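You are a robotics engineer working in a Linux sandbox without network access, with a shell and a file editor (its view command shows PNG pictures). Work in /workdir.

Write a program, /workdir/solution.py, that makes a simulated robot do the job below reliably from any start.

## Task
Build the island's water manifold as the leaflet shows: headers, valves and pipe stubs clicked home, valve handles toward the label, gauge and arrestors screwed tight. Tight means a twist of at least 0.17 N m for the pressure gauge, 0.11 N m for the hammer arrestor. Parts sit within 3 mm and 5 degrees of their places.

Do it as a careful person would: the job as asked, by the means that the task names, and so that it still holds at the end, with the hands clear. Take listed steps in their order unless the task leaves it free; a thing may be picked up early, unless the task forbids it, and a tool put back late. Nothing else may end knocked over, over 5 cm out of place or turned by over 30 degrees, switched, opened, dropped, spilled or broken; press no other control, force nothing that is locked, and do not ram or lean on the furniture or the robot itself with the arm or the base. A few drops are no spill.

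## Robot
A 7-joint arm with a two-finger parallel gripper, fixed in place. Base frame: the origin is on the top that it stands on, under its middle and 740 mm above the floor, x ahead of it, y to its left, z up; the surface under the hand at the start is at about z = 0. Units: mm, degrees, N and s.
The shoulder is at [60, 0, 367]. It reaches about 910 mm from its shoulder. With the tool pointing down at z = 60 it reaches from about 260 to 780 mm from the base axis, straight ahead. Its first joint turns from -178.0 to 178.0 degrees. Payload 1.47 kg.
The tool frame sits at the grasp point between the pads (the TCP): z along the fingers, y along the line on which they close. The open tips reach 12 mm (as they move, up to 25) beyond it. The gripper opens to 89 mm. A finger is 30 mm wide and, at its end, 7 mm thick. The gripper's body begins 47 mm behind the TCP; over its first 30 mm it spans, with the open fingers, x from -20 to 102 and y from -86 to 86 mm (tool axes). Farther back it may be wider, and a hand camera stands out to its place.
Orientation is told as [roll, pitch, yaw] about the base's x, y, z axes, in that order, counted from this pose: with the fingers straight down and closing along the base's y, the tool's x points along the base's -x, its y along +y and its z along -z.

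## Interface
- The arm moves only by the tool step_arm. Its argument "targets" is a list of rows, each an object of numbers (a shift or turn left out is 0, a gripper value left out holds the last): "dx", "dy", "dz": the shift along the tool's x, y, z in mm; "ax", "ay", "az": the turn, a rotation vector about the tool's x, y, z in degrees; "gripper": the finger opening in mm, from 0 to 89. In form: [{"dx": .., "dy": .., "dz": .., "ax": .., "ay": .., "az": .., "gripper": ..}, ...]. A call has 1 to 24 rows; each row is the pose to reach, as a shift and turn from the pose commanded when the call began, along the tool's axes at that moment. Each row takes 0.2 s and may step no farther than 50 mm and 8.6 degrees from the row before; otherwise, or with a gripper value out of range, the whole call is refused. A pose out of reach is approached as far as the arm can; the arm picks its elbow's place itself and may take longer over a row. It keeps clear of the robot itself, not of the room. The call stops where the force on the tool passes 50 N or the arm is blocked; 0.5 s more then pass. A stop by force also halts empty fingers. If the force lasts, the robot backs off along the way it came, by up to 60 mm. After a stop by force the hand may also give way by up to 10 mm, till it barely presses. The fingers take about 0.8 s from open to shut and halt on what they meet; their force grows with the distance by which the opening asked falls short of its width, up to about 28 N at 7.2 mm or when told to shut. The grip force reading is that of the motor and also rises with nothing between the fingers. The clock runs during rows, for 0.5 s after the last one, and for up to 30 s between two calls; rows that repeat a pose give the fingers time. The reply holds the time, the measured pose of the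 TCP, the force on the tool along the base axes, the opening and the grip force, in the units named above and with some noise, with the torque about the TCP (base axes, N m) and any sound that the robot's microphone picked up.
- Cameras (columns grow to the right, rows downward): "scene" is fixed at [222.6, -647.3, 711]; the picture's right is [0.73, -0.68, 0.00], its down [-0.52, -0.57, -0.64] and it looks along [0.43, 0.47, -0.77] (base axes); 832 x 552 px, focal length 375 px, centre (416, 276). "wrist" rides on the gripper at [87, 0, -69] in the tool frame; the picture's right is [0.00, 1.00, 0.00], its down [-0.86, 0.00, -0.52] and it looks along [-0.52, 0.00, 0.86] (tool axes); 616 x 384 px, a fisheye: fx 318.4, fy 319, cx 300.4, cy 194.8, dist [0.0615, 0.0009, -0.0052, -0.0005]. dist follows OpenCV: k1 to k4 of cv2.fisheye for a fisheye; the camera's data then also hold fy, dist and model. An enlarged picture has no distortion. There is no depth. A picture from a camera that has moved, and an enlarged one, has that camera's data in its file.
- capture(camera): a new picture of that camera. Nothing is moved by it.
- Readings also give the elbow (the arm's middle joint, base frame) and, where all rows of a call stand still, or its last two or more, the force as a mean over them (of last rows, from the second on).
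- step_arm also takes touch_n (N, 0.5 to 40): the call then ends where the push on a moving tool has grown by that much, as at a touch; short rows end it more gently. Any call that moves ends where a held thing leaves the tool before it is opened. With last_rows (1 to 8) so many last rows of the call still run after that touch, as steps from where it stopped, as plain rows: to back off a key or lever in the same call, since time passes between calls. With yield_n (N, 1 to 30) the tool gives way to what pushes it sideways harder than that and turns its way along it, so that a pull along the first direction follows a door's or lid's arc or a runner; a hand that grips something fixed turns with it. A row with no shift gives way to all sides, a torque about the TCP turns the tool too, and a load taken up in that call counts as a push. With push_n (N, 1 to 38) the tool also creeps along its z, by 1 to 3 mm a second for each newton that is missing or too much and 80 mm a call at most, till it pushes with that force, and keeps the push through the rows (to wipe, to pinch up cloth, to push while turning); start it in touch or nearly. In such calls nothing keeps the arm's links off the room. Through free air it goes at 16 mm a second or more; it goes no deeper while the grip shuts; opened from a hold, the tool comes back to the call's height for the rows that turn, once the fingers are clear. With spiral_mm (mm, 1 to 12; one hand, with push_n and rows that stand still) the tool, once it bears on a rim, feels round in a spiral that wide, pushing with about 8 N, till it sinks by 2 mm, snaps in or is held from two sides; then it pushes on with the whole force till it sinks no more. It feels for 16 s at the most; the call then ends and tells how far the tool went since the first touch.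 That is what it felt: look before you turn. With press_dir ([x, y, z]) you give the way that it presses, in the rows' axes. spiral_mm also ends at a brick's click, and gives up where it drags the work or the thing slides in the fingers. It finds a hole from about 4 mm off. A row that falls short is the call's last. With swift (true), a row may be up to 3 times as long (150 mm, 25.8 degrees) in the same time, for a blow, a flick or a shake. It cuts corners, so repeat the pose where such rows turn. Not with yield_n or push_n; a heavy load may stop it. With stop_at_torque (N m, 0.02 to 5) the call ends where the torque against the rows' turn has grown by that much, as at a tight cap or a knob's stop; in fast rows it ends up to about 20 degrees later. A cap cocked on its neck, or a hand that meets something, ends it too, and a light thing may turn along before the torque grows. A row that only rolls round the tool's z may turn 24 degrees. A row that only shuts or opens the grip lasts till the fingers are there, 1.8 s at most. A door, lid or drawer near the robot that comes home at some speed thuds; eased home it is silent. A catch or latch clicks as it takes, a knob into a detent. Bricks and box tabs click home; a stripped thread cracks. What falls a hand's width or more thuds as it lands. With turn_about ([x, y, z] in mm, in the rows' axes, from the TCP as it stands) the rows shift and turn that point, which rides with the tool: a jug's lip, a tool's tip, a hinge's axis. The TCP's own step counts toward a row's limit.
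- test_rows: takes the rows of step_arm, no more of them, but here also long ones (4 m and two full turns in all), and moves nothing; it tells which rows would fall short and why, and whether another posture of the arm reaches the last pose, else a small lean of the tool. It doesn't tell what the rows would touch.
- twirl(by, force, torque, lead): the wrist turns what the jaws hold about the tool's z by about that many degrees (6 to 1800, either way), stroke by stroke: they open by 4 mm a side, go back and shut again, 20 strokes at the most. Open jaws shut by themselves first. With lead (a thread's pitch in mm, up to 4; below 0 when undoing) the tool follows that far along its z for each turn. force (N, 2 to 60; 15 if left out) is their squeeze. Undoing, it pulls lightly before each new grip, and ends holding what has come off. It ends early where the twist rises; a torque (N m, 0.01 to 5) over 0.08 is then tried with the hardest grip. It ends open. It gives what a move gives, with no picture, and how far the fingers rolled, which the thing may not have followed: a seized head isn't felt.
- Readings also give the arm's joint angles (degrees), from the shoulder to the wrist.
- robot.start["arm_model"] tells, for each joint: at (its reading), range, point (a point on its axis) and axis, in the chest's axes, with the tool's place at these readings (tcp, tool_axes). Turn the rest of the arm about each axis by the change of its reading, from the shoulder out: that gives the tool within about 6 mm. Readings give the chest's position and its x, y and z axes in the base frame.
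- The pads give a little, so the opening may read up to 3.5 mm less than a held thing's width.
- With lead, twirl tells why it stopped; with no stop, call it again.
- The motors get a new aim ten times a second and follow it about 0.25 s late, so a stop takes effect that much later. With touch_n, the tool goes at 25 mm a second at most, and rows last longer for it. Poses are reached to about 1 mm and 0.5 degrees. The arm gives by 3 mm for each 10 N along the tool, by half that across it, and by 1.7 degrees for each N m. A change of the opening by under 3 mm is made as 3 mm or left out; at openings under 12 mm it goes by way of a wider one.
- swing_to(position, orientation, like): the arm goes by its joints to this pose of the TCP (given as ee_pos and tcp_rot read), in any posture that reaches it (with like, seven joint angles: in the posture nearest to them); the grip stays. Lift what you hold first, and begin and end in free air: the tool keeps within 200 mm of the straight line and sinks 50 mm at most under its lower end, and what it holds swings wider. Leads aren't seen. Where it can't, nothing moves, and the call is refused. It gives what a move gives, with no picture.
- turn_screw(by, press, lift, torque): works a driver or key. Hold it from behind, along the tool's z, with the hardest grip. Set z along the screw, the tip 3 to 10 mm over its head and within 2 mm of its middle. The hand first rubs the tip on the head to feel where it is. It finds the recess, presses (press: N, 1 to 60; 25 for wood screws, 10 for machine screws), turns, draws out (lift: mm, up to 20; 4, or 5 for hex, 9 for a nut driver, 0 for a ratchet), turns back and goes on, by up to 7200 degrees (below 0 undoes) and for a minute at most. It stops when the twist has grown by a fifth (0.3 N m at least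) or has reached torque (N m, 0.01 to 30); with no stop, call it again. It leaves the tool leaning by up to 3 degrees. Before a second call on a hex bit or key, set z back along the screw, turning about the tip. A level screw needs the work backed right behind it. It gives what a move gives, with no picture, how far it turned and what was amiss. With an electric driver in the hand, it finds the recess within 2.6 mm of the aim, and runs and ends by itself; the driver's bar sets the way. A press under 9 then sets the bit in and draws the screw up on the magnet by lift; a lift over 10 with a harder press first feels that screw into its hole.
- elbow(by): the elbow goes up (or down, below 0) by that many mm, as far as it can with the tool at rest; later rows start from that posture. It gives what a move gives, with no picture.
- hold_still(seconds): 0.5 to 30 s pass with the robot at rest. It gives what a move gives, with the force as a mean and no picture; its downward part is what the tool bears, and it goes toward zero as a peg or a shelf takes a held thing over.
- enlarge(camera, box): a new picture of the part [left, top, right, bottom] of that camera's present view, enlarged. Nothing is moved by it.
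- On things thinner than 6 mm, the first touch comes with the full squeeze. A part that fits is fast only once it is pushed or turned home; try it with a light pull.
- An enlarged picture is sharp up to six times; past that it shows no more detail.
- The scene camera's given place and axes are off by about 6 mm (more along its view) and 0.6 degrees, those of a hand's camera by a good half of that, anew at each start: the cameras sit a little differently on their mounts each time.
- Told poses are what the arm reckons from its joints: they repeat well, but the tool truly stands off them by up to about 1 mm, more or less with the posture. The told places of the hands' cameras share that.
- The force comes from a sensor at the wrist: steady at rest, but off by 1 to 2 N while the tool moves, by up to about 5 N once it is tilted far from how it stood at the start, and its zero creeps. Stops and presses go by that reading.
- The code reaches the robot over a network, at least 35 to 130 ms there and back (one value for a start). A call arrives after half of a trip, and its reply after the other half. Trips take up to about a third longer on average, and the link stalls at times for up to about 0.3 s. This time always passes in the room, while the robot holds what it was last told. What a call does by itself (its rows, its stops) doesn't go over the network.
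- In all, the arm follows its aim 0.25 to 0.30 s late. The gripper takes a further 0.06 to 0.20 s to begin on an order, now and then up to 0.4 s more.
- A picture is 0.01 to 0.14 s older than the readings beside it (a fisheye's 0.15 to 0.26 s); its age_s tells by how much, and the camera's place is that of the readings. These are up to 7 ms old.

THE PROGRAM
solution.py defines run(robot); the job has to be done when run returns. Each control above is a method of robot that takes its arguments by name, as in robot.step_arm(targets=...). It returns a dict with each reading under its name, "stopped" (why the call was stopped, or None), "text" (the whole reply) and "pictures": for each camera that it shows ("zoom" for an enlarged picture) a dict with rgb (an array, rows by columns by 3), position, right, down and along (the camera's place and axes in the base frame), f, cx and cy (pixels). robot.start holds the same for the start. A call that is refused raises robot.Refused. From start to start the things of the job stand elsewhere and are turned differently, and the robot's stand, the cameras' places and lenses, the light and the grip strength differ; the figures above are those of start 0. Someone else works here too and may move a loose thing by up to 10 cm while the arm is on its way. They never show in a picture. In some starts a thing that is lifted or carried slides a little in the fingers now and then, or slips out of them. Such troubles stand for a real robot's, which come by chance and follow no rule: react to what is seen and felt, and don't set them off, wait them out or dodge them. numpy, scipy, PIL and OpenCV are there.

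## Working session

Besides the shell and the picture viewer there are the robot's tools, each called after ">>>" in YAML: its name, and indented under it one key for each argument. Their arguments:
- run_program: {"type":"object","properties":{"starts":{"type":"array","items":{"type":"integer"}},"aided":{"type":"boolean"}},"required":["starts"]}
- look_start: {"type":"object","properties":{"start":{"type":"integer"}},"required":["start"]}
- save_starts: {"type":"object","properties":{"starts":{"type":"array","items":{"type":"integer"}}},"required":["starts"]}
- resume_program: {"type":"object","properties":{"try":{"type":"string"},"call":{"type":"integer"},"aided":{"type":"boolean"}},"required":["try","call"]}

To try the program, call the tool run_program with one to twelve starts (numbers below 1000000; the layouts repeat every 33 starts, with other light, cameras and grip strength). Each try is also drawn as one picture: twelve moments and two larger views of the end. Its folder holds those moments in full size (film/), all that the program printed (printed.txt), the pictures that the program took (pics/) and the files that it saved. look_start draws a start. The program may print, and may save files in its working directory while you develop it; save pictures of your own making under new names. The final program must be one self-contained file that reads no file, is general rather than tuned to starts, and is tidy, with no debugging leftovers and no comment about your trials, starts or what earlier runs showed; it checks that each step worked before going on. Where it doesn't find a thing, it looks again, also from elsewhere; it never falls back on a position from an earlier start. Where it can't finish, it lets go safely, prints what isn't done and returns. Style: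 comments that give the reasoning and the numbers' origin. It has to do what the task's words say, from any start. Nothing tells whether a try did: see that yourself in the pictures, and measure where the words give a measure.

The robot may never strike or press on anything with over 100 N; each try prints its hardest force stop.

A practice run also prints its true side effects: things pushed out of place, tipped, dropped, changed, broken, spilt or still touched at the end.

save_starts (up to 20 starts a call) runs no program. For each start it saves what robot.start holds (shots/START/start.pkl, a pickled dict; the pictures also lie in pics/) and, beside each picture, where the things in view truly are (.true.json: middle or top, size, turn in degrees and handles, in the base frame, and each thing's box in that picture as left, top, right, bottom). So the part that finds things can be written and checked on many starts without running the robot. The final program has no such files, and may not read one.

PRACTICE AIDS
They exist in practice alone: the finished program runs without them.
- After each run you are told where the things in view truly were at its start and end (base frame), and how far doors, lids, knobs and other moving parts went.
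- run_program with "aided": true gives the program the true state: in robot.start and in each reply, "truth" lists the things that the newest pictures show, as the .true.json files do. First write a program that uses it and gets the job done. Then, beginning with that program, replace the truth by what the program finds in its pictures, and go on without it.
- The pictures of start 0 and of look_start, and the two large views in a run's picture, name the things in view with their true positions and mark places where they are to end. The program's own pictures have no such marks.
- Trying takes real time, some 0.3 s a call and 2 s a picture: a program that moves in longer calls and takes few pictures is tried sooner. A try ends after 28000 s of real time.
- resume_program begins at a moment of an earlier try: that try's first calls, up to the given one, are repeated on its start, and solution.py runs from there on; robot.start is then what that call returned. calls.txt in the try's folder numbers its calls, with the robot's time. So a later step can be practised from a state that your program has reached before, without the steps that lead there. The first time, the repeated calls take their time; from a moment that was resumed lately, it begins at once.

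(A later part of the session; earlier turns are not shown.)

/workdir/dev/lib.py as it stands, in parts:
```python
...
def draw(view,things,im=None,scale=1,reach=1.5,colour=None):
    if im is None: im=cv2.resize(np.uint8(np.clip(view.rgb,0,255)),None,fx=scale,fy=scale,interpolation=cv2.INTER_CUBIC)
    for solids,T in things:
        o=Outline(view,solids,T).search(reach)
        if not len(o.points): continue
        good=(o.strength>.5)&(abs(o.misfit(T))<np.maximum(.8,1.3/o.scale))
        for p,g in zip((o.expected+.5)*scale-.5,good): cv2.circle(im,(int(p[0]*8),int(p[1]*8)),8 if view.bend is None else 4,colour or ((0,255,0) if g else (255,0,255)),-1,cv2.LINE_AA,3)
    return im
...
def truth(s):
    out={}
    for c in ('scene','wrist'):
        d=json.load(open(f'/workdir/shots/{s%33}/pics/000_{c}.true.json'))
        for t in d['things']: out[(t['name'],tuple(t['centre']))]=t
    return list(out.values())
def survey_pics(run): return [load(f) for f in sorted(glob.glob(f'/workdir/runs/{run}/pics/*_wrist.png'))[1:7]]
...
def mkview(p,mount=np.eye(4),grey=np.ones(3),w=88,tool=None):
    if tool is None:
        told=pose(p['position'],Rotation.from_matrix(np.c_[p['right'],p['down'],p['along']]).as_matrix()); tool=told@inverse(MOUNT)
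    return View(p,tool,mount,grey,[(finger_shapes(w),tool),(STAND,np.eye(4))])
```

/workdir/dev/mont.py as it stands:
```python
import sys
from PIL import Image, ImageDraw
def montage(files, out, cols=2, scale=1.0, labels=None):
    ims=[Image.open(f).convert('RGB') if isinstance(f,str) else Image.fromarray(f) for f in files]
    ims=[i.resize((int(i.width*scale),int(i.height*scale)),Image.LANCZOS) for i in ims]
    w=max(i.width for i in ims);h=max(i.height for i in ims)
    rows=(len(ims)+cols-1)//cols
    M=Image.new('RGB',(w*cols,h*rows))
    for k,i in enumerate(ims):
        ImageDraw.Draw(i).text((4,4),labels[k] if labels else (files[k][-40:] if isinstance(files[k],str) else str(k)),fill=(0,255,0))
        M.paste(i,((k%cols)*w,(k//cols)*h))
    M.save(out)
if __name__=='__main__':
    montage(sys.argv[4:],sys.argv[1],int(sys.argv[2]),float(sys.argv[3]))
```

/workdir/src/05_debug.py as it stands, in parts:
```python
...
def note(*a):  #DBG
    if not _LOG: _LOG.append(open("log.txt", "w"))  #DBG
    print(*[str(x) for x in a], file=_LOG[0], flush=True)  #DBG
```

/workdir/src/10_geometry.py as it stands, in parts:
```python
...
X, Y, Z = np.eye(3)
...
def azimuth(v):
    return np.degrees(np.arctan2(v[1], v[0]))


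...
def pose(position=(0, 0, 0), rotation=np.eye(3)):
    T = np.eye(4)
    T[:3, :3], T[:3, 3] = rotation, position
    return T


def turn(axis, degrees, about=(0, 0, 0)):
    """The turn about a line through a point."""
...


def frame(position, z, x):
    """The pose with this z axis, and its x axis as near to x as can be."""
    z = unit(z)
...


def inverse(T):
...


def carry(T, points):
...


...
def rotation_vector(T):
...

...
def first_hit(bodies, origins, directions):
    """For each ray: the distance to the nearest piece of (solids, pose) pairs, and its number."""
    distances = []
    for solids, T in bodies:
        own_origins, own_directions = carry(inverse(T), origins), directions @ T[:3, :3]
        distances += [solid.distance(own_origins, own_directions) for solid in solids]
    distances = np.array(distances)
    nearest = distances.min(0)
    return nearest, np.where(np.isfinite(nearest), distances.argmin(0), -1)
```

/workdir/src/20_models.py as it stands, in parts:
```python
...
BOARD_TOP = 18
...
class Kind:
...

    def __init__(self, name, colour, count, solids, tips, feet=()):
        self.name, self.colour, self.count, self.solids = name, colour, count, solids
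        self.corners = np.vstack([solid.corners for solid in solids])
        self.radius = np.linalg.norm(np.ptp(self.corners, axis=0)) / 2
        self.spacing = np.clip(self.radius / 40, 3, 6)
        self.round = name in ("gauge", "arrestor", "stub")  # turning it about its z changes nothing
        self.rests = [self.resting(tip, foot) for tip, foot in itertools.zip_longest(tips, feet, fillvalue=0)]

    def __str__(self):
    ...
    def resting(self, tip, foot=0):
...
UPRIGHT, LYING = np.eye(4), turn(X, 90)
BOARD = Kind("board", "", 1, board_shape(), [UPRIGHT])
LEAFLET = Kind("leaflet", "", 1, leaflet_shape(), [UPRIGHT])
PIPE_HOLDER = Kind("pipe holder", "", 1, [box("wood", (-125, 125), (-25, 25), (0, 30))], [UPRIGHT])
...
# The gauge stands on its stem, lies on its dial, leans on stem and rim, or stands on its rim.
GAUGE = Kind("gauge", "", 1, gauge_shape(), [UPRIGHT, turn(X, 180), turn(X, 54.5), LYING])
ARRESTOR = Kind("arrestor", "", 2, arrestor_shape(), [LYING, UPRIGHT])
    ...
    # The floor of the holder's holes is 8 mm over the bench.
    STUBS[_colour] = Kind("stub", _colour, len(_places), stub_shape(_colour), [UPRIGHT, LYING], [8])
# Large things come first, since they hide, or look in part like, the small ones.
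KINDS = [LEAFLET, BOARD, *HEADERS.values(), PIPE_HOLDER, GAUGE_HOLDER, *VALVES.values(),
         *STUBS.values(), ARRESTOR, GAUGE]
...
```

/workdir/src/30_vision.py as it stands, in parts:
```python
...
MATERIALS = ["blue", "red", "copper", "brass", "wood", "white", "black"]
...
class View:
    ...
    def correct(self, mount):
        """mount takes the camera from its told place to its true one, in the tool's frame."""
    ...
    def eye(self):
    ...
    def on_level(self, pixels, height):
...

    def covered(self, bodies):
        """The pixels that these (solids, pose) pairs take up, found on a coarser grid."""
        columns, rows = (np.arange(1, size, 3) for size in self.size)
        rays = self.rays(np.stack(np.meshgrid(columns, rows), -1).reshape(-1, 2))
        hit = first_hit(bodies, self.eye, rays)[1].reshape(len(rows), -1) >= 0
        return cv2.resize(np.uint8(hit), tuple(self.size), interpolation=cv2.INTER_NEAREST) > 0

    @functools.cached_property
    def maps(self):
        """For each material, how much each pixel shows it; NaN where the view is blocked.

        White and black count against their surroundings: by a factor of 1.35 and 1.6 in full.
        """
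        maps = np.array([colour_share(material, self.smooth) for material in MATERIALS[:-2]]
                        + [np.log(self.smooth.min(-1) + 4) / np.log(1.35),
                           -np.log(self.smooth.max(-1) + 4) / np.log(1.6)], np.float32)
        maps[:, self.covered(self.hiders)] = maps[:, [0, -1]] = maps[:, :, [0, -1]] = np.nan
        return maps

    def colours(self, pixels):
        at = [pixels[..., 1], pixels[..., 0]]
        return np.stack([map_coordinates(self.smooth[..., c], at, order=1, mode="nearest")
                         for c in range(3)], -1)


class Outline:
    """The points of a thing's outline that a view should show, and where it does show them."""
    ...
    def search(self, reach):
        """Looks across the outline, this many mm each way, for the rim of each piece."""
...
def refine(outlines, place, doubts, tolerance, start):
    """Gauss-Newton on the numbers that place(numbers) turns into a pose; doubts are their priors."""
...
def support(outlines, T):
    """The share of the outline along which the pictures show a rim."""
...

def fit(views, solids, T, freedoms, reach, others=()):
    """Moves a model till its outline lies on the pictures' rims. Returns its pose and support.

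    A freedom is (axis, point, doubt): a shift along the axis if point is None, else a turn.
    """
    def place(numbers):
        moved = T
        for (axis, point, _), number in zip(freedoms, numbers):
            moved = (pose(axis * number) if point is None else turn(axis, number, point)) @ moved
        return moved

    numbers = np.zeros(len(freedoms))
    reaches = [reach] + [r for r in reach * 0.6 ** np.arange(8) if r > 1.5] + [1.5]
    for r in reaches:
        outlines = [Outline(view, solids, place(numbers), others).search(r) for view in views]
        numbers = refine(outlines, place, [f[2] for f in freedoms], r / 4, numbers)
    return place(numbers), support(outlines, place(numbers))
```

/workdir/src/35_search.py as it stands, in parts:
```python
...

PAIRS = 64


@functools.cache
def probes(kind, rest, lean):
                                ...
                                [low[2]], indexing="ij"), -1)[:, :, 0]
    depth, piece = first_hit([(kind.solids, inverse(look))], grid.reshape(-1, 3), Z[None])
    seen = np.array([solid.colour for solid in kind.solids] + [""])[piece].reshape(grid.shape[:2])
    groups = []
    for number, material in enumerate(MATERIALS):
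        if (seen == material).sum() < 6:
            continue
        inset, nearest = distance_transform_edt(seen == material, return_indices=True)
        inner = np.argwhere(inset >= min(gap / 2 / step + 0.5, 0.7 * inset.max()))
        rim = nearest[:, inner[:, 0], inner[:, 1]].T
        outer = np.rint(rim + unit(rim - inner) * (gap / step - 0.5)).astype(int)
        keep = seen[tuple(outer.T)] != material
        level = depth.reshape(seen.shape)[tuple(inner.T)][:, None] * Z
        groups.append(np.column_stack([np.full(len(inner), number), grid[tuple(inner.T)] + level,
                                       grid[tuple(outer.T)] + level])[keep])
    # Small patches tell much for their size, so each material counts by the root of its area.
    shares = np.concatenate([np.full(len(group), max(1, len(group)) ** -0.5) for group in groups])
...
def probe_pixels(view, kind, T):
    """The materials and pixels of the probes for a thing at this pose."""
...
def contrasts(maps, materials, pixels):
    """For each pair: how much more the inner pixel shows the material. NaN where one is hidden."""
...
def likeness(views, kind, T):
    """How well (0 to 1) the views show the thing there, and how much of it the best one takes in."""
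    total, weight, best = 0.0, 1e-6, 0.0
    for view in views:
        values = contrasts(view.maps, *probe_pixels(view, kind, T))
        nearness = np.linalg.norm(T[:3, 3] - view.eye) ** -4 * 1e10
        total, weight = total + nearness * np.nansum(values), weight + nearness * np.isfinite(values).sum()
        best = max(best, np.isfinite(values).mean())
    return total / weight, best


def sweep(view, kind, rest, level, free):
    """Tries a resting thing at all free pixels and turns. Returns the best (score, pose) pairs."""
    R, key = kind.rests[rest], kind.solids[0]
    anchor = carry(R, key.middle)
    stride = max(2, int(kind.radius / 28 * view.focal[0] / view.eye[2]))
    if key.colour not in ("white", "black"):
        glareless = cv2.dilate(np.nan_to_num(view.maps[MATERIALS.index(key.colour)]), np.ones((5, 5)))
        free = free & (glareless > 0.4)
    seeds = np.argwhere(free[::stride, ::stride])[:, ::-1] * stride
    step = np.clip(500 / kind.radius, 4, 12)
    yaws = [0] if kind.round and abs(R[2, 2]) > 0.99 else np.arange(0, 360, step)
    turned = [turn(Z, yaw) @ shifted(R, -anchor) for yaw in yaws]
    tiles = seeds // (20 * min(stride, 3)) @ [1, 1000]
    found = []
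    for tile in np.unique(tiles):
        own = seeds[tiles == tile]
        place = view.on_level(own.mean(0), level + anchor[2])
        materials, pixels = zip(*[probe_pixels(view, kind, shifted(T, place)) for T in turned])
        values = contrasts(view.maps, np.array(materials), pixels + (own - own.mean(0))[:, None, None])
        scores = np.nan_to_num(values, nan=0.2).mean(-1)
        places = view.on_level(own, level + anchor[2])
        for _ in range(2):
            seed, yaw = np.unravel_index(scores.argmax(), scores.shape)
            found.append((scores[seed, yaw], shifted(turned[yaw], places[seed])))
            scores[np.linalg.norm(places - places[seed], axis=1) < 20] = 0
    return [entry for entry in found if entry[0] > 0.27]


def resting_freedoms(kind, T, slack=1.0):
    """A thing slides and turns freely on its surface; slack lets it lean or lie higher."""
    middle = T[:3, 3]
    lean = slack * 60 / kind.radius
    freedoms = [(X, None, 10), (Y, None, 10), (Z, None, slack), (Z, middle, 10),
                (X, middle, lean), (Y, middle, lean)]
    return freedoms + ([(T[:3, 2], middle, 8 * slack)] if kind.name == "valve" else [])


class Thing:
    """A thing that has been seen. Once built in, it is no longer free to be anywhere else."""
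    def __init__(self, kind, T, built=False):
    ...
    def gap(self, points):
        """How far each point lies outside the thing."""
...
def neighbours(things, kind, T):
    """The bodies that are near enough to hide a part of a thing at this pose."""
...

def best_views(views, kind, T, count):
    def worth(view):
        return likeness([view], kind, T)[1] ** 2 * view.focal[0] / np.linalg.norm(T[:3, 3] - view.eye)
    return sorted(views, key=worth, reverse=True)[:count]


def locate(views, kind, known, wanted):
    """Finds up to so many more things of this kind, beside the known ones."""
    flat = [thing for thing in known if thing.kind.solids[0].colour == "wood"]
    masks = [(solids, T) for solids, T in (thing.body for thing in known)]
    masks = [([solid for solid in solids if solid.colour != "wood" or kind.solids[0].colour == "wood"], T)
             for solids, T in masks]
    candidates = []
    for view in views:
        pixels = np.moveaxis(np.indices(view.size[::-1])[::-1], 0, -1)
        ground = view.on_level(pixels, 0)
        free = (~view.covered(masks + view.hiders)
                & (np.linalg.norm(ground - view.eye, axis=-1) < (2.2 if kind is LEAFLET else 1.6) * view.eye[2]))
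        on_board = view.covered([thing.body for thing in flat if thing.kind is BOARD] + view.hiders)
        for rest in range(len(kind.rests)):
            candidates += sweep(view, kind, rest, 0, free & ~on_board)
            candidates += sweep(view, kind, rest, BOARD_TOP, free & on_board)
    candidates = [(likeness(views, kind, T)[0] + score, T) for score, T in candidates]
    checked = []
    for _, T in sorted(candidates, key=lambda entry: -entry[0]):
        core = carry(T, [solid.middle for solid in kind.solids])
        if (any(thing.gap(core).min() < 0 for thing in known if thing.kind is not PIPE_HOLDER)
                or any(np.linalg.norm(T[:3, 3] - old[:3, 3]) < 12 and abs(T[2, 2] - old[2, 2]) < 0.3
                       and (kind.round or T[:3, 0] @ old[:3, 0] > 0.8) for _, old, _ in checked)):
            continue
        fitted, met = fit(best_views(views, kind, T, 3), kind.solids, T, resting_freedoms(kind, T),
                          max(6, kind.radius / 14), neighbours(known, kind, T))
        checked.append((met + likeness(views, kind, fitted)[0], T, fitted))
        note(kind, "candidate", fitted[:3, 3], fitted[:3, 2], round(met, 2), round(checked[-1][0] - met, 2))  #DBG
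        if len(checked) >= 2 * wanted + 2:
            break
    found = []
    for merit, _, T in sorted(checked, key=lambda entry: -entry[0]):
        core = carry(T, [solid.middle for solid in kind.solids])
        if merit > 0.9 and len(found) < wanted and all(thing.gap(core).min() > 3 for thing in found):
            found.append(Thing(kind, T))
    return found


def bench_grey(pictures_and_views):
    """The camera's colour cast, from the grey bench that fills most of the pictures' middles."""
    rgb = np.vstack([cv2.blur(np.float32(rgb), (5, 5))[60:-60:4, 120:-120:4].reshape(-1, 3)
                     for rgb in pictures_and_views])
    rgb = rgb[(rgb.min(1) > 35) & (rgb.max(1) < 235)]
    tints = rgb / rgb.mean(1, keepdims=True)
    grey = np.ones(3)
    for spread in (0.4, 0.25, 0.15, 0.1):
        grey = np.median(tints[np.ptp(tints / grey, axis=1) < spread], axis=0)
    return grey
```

```bash
cd /workdir; python3 - <<'E'
p='/workdir/src/35_search.py'; s=open(p).read()
s=s.replace('''        inner = np.argwhere(inset >= min(gap / 2 / step + 0.5, 0.7 * inset.max()))''','''        inner = np.argwhere((inset >= min(gap / 2 / step + 0.5, 0.7 * inset.max()))
                            & (inset <= 2 * gap / step))''')
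a=s.index("    if key.colour not in (\"white\", \"black\"):"); b=s.index("    seeds = np.argwhere")
s=s[:a]+'''    shown = view.maps[MATERIALS.index(key.colour)]
    shown = np.nan_to_num(shown, nan=np.nanmedian(shown))
    if key.colour in ("white", "black"):
        shown = shown - cv2.blur(shown, (20 * stride, 20 * stride))
    free = free & (cv2.dilate(shown, np.ones((5, 5))) > 0.4)  # spread over glare and print
'''+s[b:]
a=s.index("def locate("); b=s.index("def bench_grey")
s=s[:a]+'''def locate(views, kind, known, wanted):
    """Finds up to so many more things of this kind. The views have the known ones struck out."""
    boards = [thing.body for thing in known if thing.kind is BOARD]
    checked = []

    def check(rests):
        candidates = []
        for view in views:
            on_board = view.covered(boards)
            for rest in rests:
                candidates += sweep(view, kind, rest, 0, view.unexplained & ~on_board)
                candidates += sweep(view, kind, rest, BOARD_TOP, view.unexplained & on_board)
        candidates.sort(key=lambda entry: -entry[0] - likeness(views, kind, entry[1])[0])
        tried = []
        for _, T in candidates:
            if any(overlap(Thing(kind, T), thing) for thing in known) or any(alike(kind, T, old) for old in tried):
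                continue
            fitted, met = fit(best_views(views, kind, T, 3), kind.solids, T, resting_freedoms(kind, T),
                              max(6, kind.radius / 12), neighbours(known, kind, T))
            tried.append(T)
            checked.append((met + likeness(views, kind, fitted)[0], Thing(kind, fitted)))
            note(kind, "candidate", fitted[:3, 3], fitted[:3, 2], round(met, 2), round(checked[-1][0] - met, 2))  #DBG
            if len(tried) >= (wanted + 2 if len(best(SURE)) == wanted else 3 * wanted + 6):
                break

    def best(least):
        chosen = []
        for merit, thing in sorted(checked, key=lambda entry: -entry[0]):
            if merit > least and not any(overlap(thing, other) for other in chosen):
                chosen.append(thing)
        return chosen[:wanted]

    for rests in (range(len(kind.rests))[:3 - (kind is GAUGE)], range(2, 4) if kind is GAUGE else []):
        if len(best(SURE)) < wanted:
            check(rests)
    found = best(LIKELY)
    for view in views:
        view.strike_out(found)
    return found


'''+s[b:]
s=s.replace("PAIRS = 64\n","PAIRS = 64\n# Support and likeness add up to 1.3 or more for a thing in plain view, and under 1 for look-alikes.\nSURE, LIKELY = 1.25, 1.05\n")
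s=s.replace('''def best_views(''','''def overlap(one, other):
    """Whether a piece of one lies in the other. Stubs do stand in their holder."""
    cores = carry(one.pose, [solid.middle for solid in one.kind.solids])
    return other.gap(cores).min() < 1 and (one.kind.name, other.kind) != ("stub", PIPE_HOLDER)


def alike(kind, A, B):
    """Whether two poses show the same thing lying the same way."""
    here, there = (carry(T, [solid.middle for solid in kind.solids]) for T in (A, B))
    apart = np.linalg.norm(here[:, None] - there, axis=2).min(1).max()
    return apart < max(10, kind.radius / 8) and abs(abs(A[2, 2]) - abs(B[2, 2])) < 0.3


def best_views(''')
s=s.replace("def bench_grey(pictures_and_views)","def bench_grey(pictures)").replace("for rgb in pictures_and_views","for rgb in pictures")
open(p,'w').write(s)
p='/workdir/src/30_vision.py'; s=open(p).read()
s=s.replace('''        hit = first_hit(bodies, self.eye, rays)[1].reshape(len(rows), -1) >= 0
''','''        hit = first_hit(bodies, self.eye, rays)[1].reshape(len(rows), -1) >= 0
''')
s=s.replace('''    def colours(self, pixels):''','''    @functools.cached_property
    def unexplained(self):
        """The pixels in which a thing may yet be found: within reach, not seen at too flat a slant."""
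        ground = self.on_level(np.moveaxis(np.indices(self.size[::-1])[::-1], 0, -1), 0)
        return (np.isfinite(self.maps[0]) & (np.linalg.norm(ground - self.eye, axis=-1) < 1.7 * self.eye[2])
                & (np.linalg.norm(ground[..., :2], axis=-1) < 1100) & (ground[..., 0] > -150))

    def strike_out(self, things):
        """Takes the colours of these things out of the search. Things may lie on wood, though."""
        wood = [([solid for solid in thing.kind.solids if solid.colour == "wood"], thing.pose) for thing in things]
        rest = [([solid for solid in thing.kind.solids if solid.colour != "wood"], thing.pose) for thing in things]
        taken = self.covered(rest)
        self.maps[:-2, taken] *= 0
        self.maps[MATERIALS.index("wood"), self.covered(wood)] *= 0
        self.unexplained[taken] = False

    def colours(self, pixels):''')
s=s.replace('''        maps[:, self.covered(self.hiders)] =''','''        maps[-2] = cv2.morphologyEx(maps[-2], cv2.MORPH_CLOSE, np.ones((5, 5)))  # bridges print
        maps[:, self.covered(self.hiders)] =''')
open(p,'w').write(s)
p='/workdir/src/10_geometry.py'; s=open(p).read()
s=s.replace('''    distances = []
    for solids, T in bodies:''','''    distances = [np.full(len(np.broadcast_arrays(origins, directions)[0]), np.inf)]
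    for solids, T in bodies:''').replace('''    nearest = distances.min(0)
    return nearest, np.where(np.isfinite(nearest), distances.argmin(0), -1)''','''    return distances.min(0), distances.argmin(0) - 1''').replace("and its number.","and its number, or -1.")
open(p,'w').write(s)
E
cat > dev/det.py <<'E'
from lib import *
import time,lib
V_=len(sys.argv)<4
for r in sys.argv[1:]:
    P=survey_pics('007_start'+r); g=bench_grey([p['rgb'] for p in P]); V=[mkview(p,grey=g) for p in P]
    print('==',r,g); known=[]; t0=time.time(); TR=truth(int(r))
    for k in KINDS:
        L=[]; lib.note=lambda *a: L.append(a[2:])
        t=time.time(); f=locate(V,k,known,k.count); known+=f
        fm=lambda L:' '.join(f"({p[0]:.0f},{p[1]:.0f},{p[2]:.0f}|{z[2]:.1f}|{a:.2f},{b:.2f})" for p,z,a,b in L)
        acc=[l for l in L if any(np.allclose(l[0],x.place) for x in f)]; rej=[l for l in L if not any(np.linalg.norm(l[0]-x.place)<25 for x in f) and l[2]+l[3]>.95]
        if V_: print(k,len(f),'/',k.count,f'{time.time()-t:.1f}s',fm(L))
        elif len(f)<k.count or rej or min(l[2]+l[3] for l in acc)<1.25: print(k,len(f),'/',k.count,fm(acc),'REJ',fm(rej or L[:2]))
    print(f'{time.time()-t0:.0f}s')
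    pickle.dump([(KINDS.index(t.kind),t.pose) for t in known],open(f'/tmp/k{r}.pkl','wb'))
    Image.fromarray(np.vstack([np.hstack([draw(v,[t.body for t in known],colour=(0,255,0)) for v in V[i:i+3]]) for i in (0,3)])).save(f'/tmp/m{r}.png')
E
export OMP_NUM_THREADS=1 OPENBLAS_NUM_THREADS=1; (dev/py dev/det.py 100 101 102 103 106 108 > /tmp/a.txt 2>&1 & dev/py dev/det.py 109 111 116 119 120 121 > /tmp/b.txt 2>&1; wait); cat /tmp/a.txt /tmp/b.txt | cut -c1-330
```

```text
== 100 [1.1 1.  0.9]
leaflet 1 / 1 (479,-114,-3|1.0|0.73,0.50) REJ (479,-113,-3|1.0|0.72,0.50) (479,-114,-3|1.0|0.73,0.50)
pipe holder 1 / 1 (317,-474,2|1.0|0.77,0.81) REJ (333,374,-6|1.0|0.36,0.68) (310,376,-13|1.0|0.41,0.68)
gauge holder 1 / 1 (307,379,-8|1.0|0.87,0.94) REJ (337,376,-9|1.0|0.70,0.70) (336,376,-9|1.0|0.70,0.73)
56s
== 101 [1.  1.  0.9]
leaflet 1 / 1 (476,19,3|1.0|0.58,0.49) REJ (268,195,0|1.0|0.09,0.41) (476,19,3|1.0|0.58,0.49)
pipe holder 1 / 1 (339,-371,8|1.0|0.67,0.80) REJ (364,-373,9|1.0|0.56,0.64) (304,-368,8|1.0|0.57,0.68)
gauge holder 1 / 1 (311,461,-2|1.0|0.84,0.96) REJ (279,461,-2|1.0|0.66,0.74) (338,461,-3|1.0|0.67,0.73)
56s
== 102 [1.1 1.  0.9]
gauge holder 1 / 1 (257,222,-4|1.0|0.71,0.98) REJ (232,218,-3|1.0|0.53,0.74)
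blue valve 3 / 3 (93,-573,6|-0.0|0.65,0.64) (98,-465,2|0.0|0.64,0.65) (405,-724,6|-0.0|0.53,0.64) REJ (93,-573,6|-0.0|0.65,0.64) (99,-464,7|0.0|0.62,0.57)
red valve 2 / 2 (500,-537,8|0.0|0.66,0.52) (330,-462,5|-0.0|0.72,0.77) REJ (331,-463,5|0.0|0.67,0.80) (331,-463,5|-0.0|0.57,0.71)
blue stub 3 / 3 (418,-625,45|1.0|0.71,0.70) (336,-844,8|-0.0|0.62,0.71) (218,-622,47|1.0|0.75,0.58) REJ (318,-624,45|1.0|0.66,0.60)
arrestor 2 / 2 (150,272,10|-0.0|0.53,0.79) (450,83,11|0.0|0.55,0.67) REJ (150,272,10|-0.0|0.53,0.79) (450,83,11|0.0|0.55,0.67)
gauge 0 / 1  REJ (744,510,25|-0.0|0.67,0.36)
54s
== 103 [1. 1. 1.]
pipe holder 1 / 1 (209,-599,-1|1.0|0.72,0.71) REJ (177,-606,-1|1.0|0.52,0.59)
gauge holder 1 / 1 (304,264,5|1.0|0.63,0.98) REJ (337,264,3|1.0|0.42,0.69)
arrestor 2 / 2 (482,171,11|-0.0|0.61,0.86) (259,340,12|-0.0|0.62,0.84) REJ (255,338,49|1.0|0.44,0.74)
gauge 0 / 1  REJ (127,127,25|-1.0|0.36,0.64) (466,859,19|0.6|0.37,0.59)
50s
== 106 [1. 1. 1.]
pipe holder 1 / 1 (690,-152,0|1.0|0.70,0.73) REJ (31,424,-8|1.0|0.50,0.79) (61,462,-10|1.0|0.33,0.66)
gauge holder 1 / 1 (45,445,-4|1.0|0.87,0.95) REJ (26,421,-3|1.0|0.64,0.77) (63,467,-6|1.0|0.62,0.71)
blue stub 3 / 3 (42,-1027,8|-0.0|0.86,0.99) (-42,-940,7|0.0|0.64,0.79) (-2,-982,8|-0.0|0.64,0.80) REJ (23,-1007,7|0.0|0.72,0.83)
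gauge 1 / 1 (-122,-108,19|0.6|0.60,0.64) REJ (-79,-103,25|0.0|0.52,0.69) (186,35,42|-0.0|0.59,0.62) (192,29,42|-0.0|0.58,0.58) (-81,-99,25|0.0|0.47,0.67) (178,26,19|0.6|0.41,0.58)
69s
== 108 [1.1 1.  0.9]
pipe holder 1 / 1 (224,-628,2|1.0|0.40,0.73) REJ (152,342,-2|1.0|0.28,0.78) (203,330,-1|1.0|0.29,0.75) (172,337,-2|1.0|0.25,0.73)
gauge holder 1 / 1 (176,333,0|1.0|0.90,0.97) REJ (143,341,-0|1.0|0.73,0.82)
gauge 0 / 1  REJ (182,356,25|-0.0|0.48,0.52) (475,874,19|0.6|0.40,0.57)
51s
== 109 [1.1 1.  0.9]
pipe holder 1 / 1 (348,-461,-1|1.0|0.89,0.84) REJ (285,363,-8|1.0|0.47,0.79) (337,363,-8|1.0|0.40,0.68)
gauge holder 1 / 1 (310,366,-2|1.0|0.93,0.99) REJ (279,366,-3|1.0|0.70,0.74) (341,366,-3|1.0|0.66,0.70)
55s
== 111 [1.1 1.  0.9]
pipe holder 1 / 1 (354,-688,-3|1.0|0.76,0.76) REJ (193,222,-4|1.0|0.44,0.71) (244,209,-6|1.0|0.33,0.72)
gauge 0 / 1  REJ (382,25,26|1.0|0.06,0.28) (334,457,26|1.0|0.11,0.26)
47s
== 116 [1. 1. 1.]
pipe holder 1 / 1 (310,-586,-2|1.0|0.84,0.76) REJ (278,-578,-2|1.0|0.63,0.63)
gauge 0 / 1  REJ (325,495,26|1.0|0.14,0.29) (313,222,25|1.0|0.10,0.29)
47s
== 119 [1. 1. 1.]
pipe holder 1 / 1 (410,-624,8|1.0|0.78,0.78) REJ (378,-626,8|1.0|0.56,0.61)
gauge holder 1 / 1 (331,224,5|1.0|0.95,0.95) REJ (300,225,5|1.0|0.60,0.69) (361,222,4|1.0|0.60,0.63)
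39s
== 120 [1.1 1.  0.9]
leaflet 0 / 1  REJ (86,-358,-1|1.0|0.49,0.54)
pipe holder 1 / 1 (301,-160,-1|1.0|0.86,0.91) REJ (330,-155,-0|1.0|0.66,0.70) (273,701,-3|1.0|0.42,0.66)
red stub 2 / 2 (351,-150,48|1.0|0.63,0.42) (251,-168,46|1.0|0.78,0.48) REJ (351,-150,48|1.0|0.63,0.42) (252,-168,47|1.0|0.77,0.42)
gauge 1 / 1 (341,768,26|1.0|0.93,0.85) REJ (173,-830,26|1.0|0.40,0.56) (210,-835,26|1.0|0.47,0.61)
86s
== 121 [1. 1. 1.]
pipe holder 1 / 1 (288,-659,6|1.0|0.73,0.78) REJ (335,161,-1|1.0|0.43,0.67) (280,161,-2|1.0|0.35,0.67)
gauge holder 1 / 1 (309,164,0|1.0|0.91,0.98) REJ (280,164,-0|1.0|0.68,0.74)
arrestor 2 / 2 (219,61,12|0.0|0.54,0.68) (507,77,14|-0.0|0.57,0.80) REJ (219,61,12|0.0|0.54,0.68) (507,77,14|-0.0|0.57,0.80)
gauge 0 / 1  REJ (331,458,26|1.0|0.13,0.29) (533,108,25|1.0|0.11,0.27)
50s
```

```bash
cd /workdir; python3 - <<'E'
p='/workdir/src/30_vision.py'; s=open(p).read()
a=s.index("def fit(")
s=s[:a]+'''def converge(views, solids, place, doubts, reach, others):
    """Seeks the rims in ever narrower bands and refines. Returns the numbers and their support."""
    numbers = np.zeros(len(doubts))
    for band in [reach] + [r for r in reach * 0.6 ** np.arange(8) if r > 1.5] + [1.5]:
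        T = place(numbers)
        outlines = [Outline(view, solids, T, others).search(band) for view in views]
        numbers = refine(outlines, place, doubts, band / 4, numbers)
    return numbers, support(outlines, place(numbers))


def fit(views, solids, T, freedoms, reach, others=()):
    """Moves a model till its outline lies on the pictures' rims. Returns its pose and support.

    A freedom is (axis, point, doubt): a shift along the axis if point is None, else a turn.
    """
    def place(numbers):
        moved = T
        for (axis, point, _), number in zip(freedoms, numbers):
            moved = (pose(axis * number) if point is None else turn(axis, number, point)) @ moved
        return moved

    numbers, met = converge(views, solids, place, [doubt for _, _, doubt in freedoms], reach, others)
    return place(numbers), met


def calibrate(views, T, others):
    """Fits the board and the camera's true seat together. Returns both, and their support.

    The seat is off by some 3.5 mm and 0.35 degrees; the bench is level and near z = 0.
    """
    def mount(numbers):
        return pose(numbers[:3], Rotation.from_rotvec(numbers[3:6], degrees=True).as_matrix())

    def place(numbers):
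        for view in views:
            view.correct(mount(numbers))
        return pose(numbers[6:9]) @ turn(Z, numbers[9], T[:3, 3]) @ T

    T = frame((*T[:2, 3], BOARD_TOP), Z, T[:3, 0])
    numbers, met = converge(views, BOARD.solids, place, [3.5] * 3 + [0.35] * 3 + [10, 10, 0.3, 3], 8, others)
    return place(numbers), mount(numbers), met
'''
open(p,'w').write(s)
p='/workdir/src/35_search.py'; s=open(p).read()
s=s.replace('''    R, key = kind.rests[rest], kind.solids[0]
''','''    R = kind.rests[rest]
    above = carry(R, kind.solids[0].middle) + 400 * Z
    key = kind.solids[first_hit([(kind.solids, R)], above, -Z[None])[1][0]]
    key = kind.solids[0] if key.colour == "plain" else key
''')
s=s.replace('''    total, weight, best = 0.0, 1e-6, 0.0
    for view in views:
        values = contrasts(view.maps, *probe_pixels(view, kind, T))
        nearness = np.linalg.norm(T[:3, 3] - view.eye) ** -4 * 1e10
        total, weight = total + nearness * np.nansum(values), weight + nearness * np.isfinite(values).sum()
        best = max(best, np.isfinite(values).mean())
    return total / weight, best
''','''    totals, weights, best = np.zeros(len(MATERIALS)), np.full(len(MATERIALS), 1e-9), 0.0
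    for view in views:
        materials, pixels = probe_pixels(view, kind, T)
        values = contrasts(view.maps, materials, pixels)
        seen = np.isfinite(values)
        nearness = (400 / np.linalg.norm(T[:3, 3] - view.eye)) ** 4
        np.add.at(totals, materials[:PAIRS][seen], nearness * values[seen])
        np.add.at(weights, materials[:PAIRS][seen], nearness)
        best = max(best, seen.mean())
    # A look-alike mostly lacks one of the materials, so the weakest of the main ones counts extra.
    weakest = (totals / weights)[weights > 0.12 * weights.sum()].min()
    return 0.7 * totals.sum() / weights.sum() + 0.3 * weakest, best
''')
s=s.replace('''    for rests in (range(len(kind.rests))[:3 - (kind is GAUGE)], range(2, 4) if kind is GAUGE else []):
        if len(best(SURE)) < wanted:
            check(rests)
''','''    check(range(kind.usual))
    if len(best(LIKELY)) < wanted:
        check(range(kind.usual, len(kind.rests)))
''')
s=s.replace('''            on_board = view.covered(boards)
            for rest in rests:
                candidates += sweep(view, kind, rest, 0, view.unexplained & ~on_board)
                candidates += sweep(view, kind, rest, BOARD_TOP, view.unexplained & on_board)
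''','''            on_board = view.covered([board.body for board in boards])
            for rest in rests:
                candidates += sweep(view, kind, rest, 0, view.unexplained & ~on_board)
                candidates += sweep(view, kind, rest, BOARD_TOP, view.unexplained & on_board)
        candidates = [entry for entry in candidates
                      if all((np.abs(carry(inverse(board.pose), entry[1][:3, 3])[:2]) < BENCH).all()
                             for board in boards)]
''').replace("boards = [thing.body for thing in known if","boards = [thing for thing in known if")
s=s.replace("PAIRS = 64\n","PAIRS = 64\nBENCH = (680, 500)  # what lies farther than this from the board's middle is off the bench\n")
s=s.replace("[(X, None, 10), (Y, None, 10), (Z, None, slack)","[(X, None, 10), (Y, None, 10), (Z, None, slack * 40 / kind.radius)")
open(p,'w').write(s)
p='/workdir/src/20_models.py'; s=open(p).read()
s=s.replace('''    def __init__(self, name, colour, count, solids, tips, feet=()):''','''    def __init__(self, name, colour, count, solids, tips, rare_tips=(), foot=0):''')
s=s.replace('''        self.rests = [self.resting(tip, foot) for tip, foot in itertools.zip_longest(tips, feet, fillvalue=0)]
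''','''        self.rests = [self.resting(tip, foot) for tip in tips] + [self.resting(tip) for tip in rare_tips]
        self.usual = len(tips)
''')
s=s.replace("[UPRIGHT, turn(X, 180), turn(X, 54.5), LYING])","[UPRIGHT, turn(X, 180)], [turn(X, 54.5), LYING])").replace("[UPRIGHT, LYING], [8])","[UPRIGHT], [LYING], foot=8)")
s=s.replace("KINDS = [LEAFLET, BOARD,","KINDS = [BOARD, LEAFLET,")
open(p,'w').write(s)
p='/workdir/dev/det.py'; s=open(p).read()
s=s.replace("        fm=","""        if k is BOARD:
            f[0].pose,m,met=calibrate(best_views(V,k,f[0].pose,4),f[0].pose,[]); [v.correct(m) for v in V]; print('cal',m[:3,3],rotation_vector(m)*10,round(met,2),f[0].place,azimuth(f[0].pose[:3,0]).round(2)); continue
        fm=""").replace("<25 for x in f) and l[2]+l[3]>.95]","<x.kind.radius*.6 for x in f) and l[2]+l[3]>1.0 and 'holder' not in k.name]").replace("fm(rej or L[:2])","fm(rej or L[:2]*(len(f)<k.count))")
open(p,'w').write(s)
E
export OMP_NUM_THREADS=1 OPENBLAS_NUM_THREADS=1; (dev/py dev/det.py 100 101 102 103 106 108 > /tmp/a.txt 2>&1 & dev/py dev/det.py 109 111 116 119 120 121 > /tmp/b.txt 2>&1; wait); cat /tmp/a.txt /tmp/b.txt | cut -c1-330
```

```text
== 100 [1.1 1.  0.9]
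cal [ 7.  -1.  -5.6] [ 2.  -0.2  2. ] 0.83 [255.  -60.2  17.9] -90.05
leaflet 1 / 1 (483,-115,1|1.0|0.72,0.50) REJ 
57s
== 101 [1.  1.  0.9]
cal [ 8.  -0.4  0.2] [2.2 1.6 2.6] 0.76 [256.9  41.1  18. ] -90.1
leaflet 1 / 1 (483,20,1|1.0|0.66,0.45) REJ 
55s
== 102 [1.1 1.  0.9]
cal [ 8.8  2.4 -9.3] [-0.5  0.2 -2.6] 0.89 [ 255.8 -212.2   17.9] -90.19
42s
== 103 [1. 1. 1.]
cal [ 7.2  2.  -2.7] [ 0.9  2.9 -1.4] 0.86 [ 254.6 -162.2   18. ] -89.97
leaflet 1 / 1 (480,-175,1|1.0|0.62,0.58) REJ 
39s
== 106 [1. 1. 1.]
cal [ 2.1  1.3 -3. ] [ 2.2 -1.9 -0. ] 0.87 [295.5  66.9  18. ] -44.73
leaflet 0 / 1  REJ (463,226,1|1.0|0.54,0.50)
69s
== 108 [1.1 1.  0.9]
cal [ 6.5 -0.3 -0.5] [ 2.4 -1.2  1.2] 0.9 [ 256.1 -161.2   18. ] -89.88
38s
== 109 [1.1 1.  0.9]
cal [ 2.6  0.2 -2.2] [-0.1 -1.1 -0.2] 0.83 [256.  -62.1  18. ] -89.66
leaflet 1 / 1 (480,-72,1|1.0|0.65,0.52) REJ 
56s
== 111 [1.1 1.  0.9]
cal [ 3.5  3.3 -2.8] [ 2.3 -0.5 -1.6] 0.86 [ 254.9 -263.3   18. ] -89.9
gauge 0 / 1  REJ (447,-135,25|-1.0|0.42,0.57) (186,-168,44|1.0|0.25,0.35)
45s
== 116 [1. 1. 1.]
cal [ 9.1  1.6 -4.7] [ 0.8  0.7 -0.7] 0.85 [ 255.2 -161.5   17.9] -89.96
39s
== 119 [1. 1. 1.]
cal [-2.   1.8  2.7] [2.7 2.  0.4] 0.85 [ 257.2 -213.5   18. ] -90.07
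leaflet 1 / 1 (482,-223,1|1.0|0.63,0.50) REJ 
41s
== 120 [1.1 1.  0.9]
cal [ 5.6 -1.3 -1.3] [-1.4 -0.9  1.1] 0.83 [257.1 242.   18. ] -90.53
leaflet 0 / 1  REJ (52,-360,-0|1.0|0.47,0.56)
red stub 2 / 2 (355,-151,48|1.0|0.73,0.44) (253,-167,47|1.0|0.93,0.48) REJ 
84s
== 121 [1. 1. 1.]
cal [ 4.1 -0.1 -0.4] [1.1 0.9 1.2] 0.86 [ 255.3 -260.6   18. ] -89.9
leaflet 1 / 1 (466,-250,1|1.0|0.70,0.51) REJ 
arrestor 2 / 2 (511,79,12|-0.0|0.60,0.75) (219,62,12|0.0|0.54,0.70) REJ 
38s
```

```bash
cd /workdir; sed -i 's/cv2.blur(shown, (20 \* stride, 20 \* stride))/cv2.blur(shown, (int(4 * size),) * 2)/; s|    stride = max(2, int(kind.radius / 28 \* view.focal\[0\] / view.eye\[2\]))|    size = kind.radius * view.focal[0] / view.eye[2]  # in pixels\n    stride = max(2, int(size / 28))|' src/35_search.py; export OMP_NUM_THREADS=1 OPENBLAS_NUM_THREADS=1; (dev/py dev/det.py 106 120 101 > /tmp/a.txt 2>&1 & dev/py dev/det.py 111 121 109 > /tmp/b.txt 2>&1; wait); cat /tmp/a.txt /tmp/b.txt | cut -c1-330; dev/py -c "
from lib import *
print([t for t in truth(12) if 'gauge' in t['name']])"
```

```text
== 106 [1. 1. 1.]
cal [ 2.1  1.3 -3. ] [ 2.2 -1.9 -0. ] 0.87 [295.5  66.9  18. ] -44.73
leaflet 0 / 1  REJ (463,226,1|1.0|0.54,0.50)
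74s
== 120 [1.1 1.  0.9]
cal [ 5.6 -1.3 -1.3] [-1.4 -0.9  1.1] 0.83 [257.1 242.   18. ] -90.53
leaflet 0 / 1  REJ (484,381,0|1.0|0.36,0.51) (293,826,0|1.0|0.05,0.57)
red stub 2 / 2 (355,-151,48|1.0|0.73,0.44) (253,-167,47|1.0|0.93,0.48) REJ 
84s
== 101 [1.  1.  0.9]
cal [ 8.  -0.4  0.2] [2.2 1.6 2.6] 0.76 [256.9  41.1  18. ] -90.1
leaflet 1 / 1 (483,20,1|1.0|0.66,0.45) REJ 
57s
== 111 [1.1 1.  0.9]
cal [ 3.5  3.3 -2.8] [ 2.3 -0.5 -1.6] 0.86 [ 254.9 -263.3   18. ] -89.9
gauge 0 / 1  REJ (447,-135,25|-1.0|0.42,0.57) (186,-168,44|1.0|0.25,0.35)
55s
== 121 [1. 1. 1.]
cal [ 4.1 -0.1 -0.4] [1.1 0.9 1.2] 0.86 [ 255.3 -260.6   18. ] -89.9
leaflet 0 / 1  REJ (601,-171,-0|1.0|0.13,0.44) (475,-647,-0|1.0|0.16,0.54)
arrestor 2 / 2 (511,79,12|-0.0|0.60,0.75) (219,62,12|0.0|0.54,0.70) REJ 
51s
== 109 [1.1 1.  0.9]
cal [ 2.6  0.2 -2.2] [-0.1 -1.1 -0.2] 0.83 [256.  -62.1  18. ] -89.66
leaflet 1 / 1 (480,-72,1|1.0|0.60,0.52) REJ 
51s
[{'name': 'pressure gauge', 'centre': [445.0, -132.0, 26.0], 'size': [50.0, 50.0, 51.0], 'yaw': 97.0, 'tilt': 180, 'foot_top_z': [0.0, 51.0], 'box': [148, 61, 195, 109]}]
```

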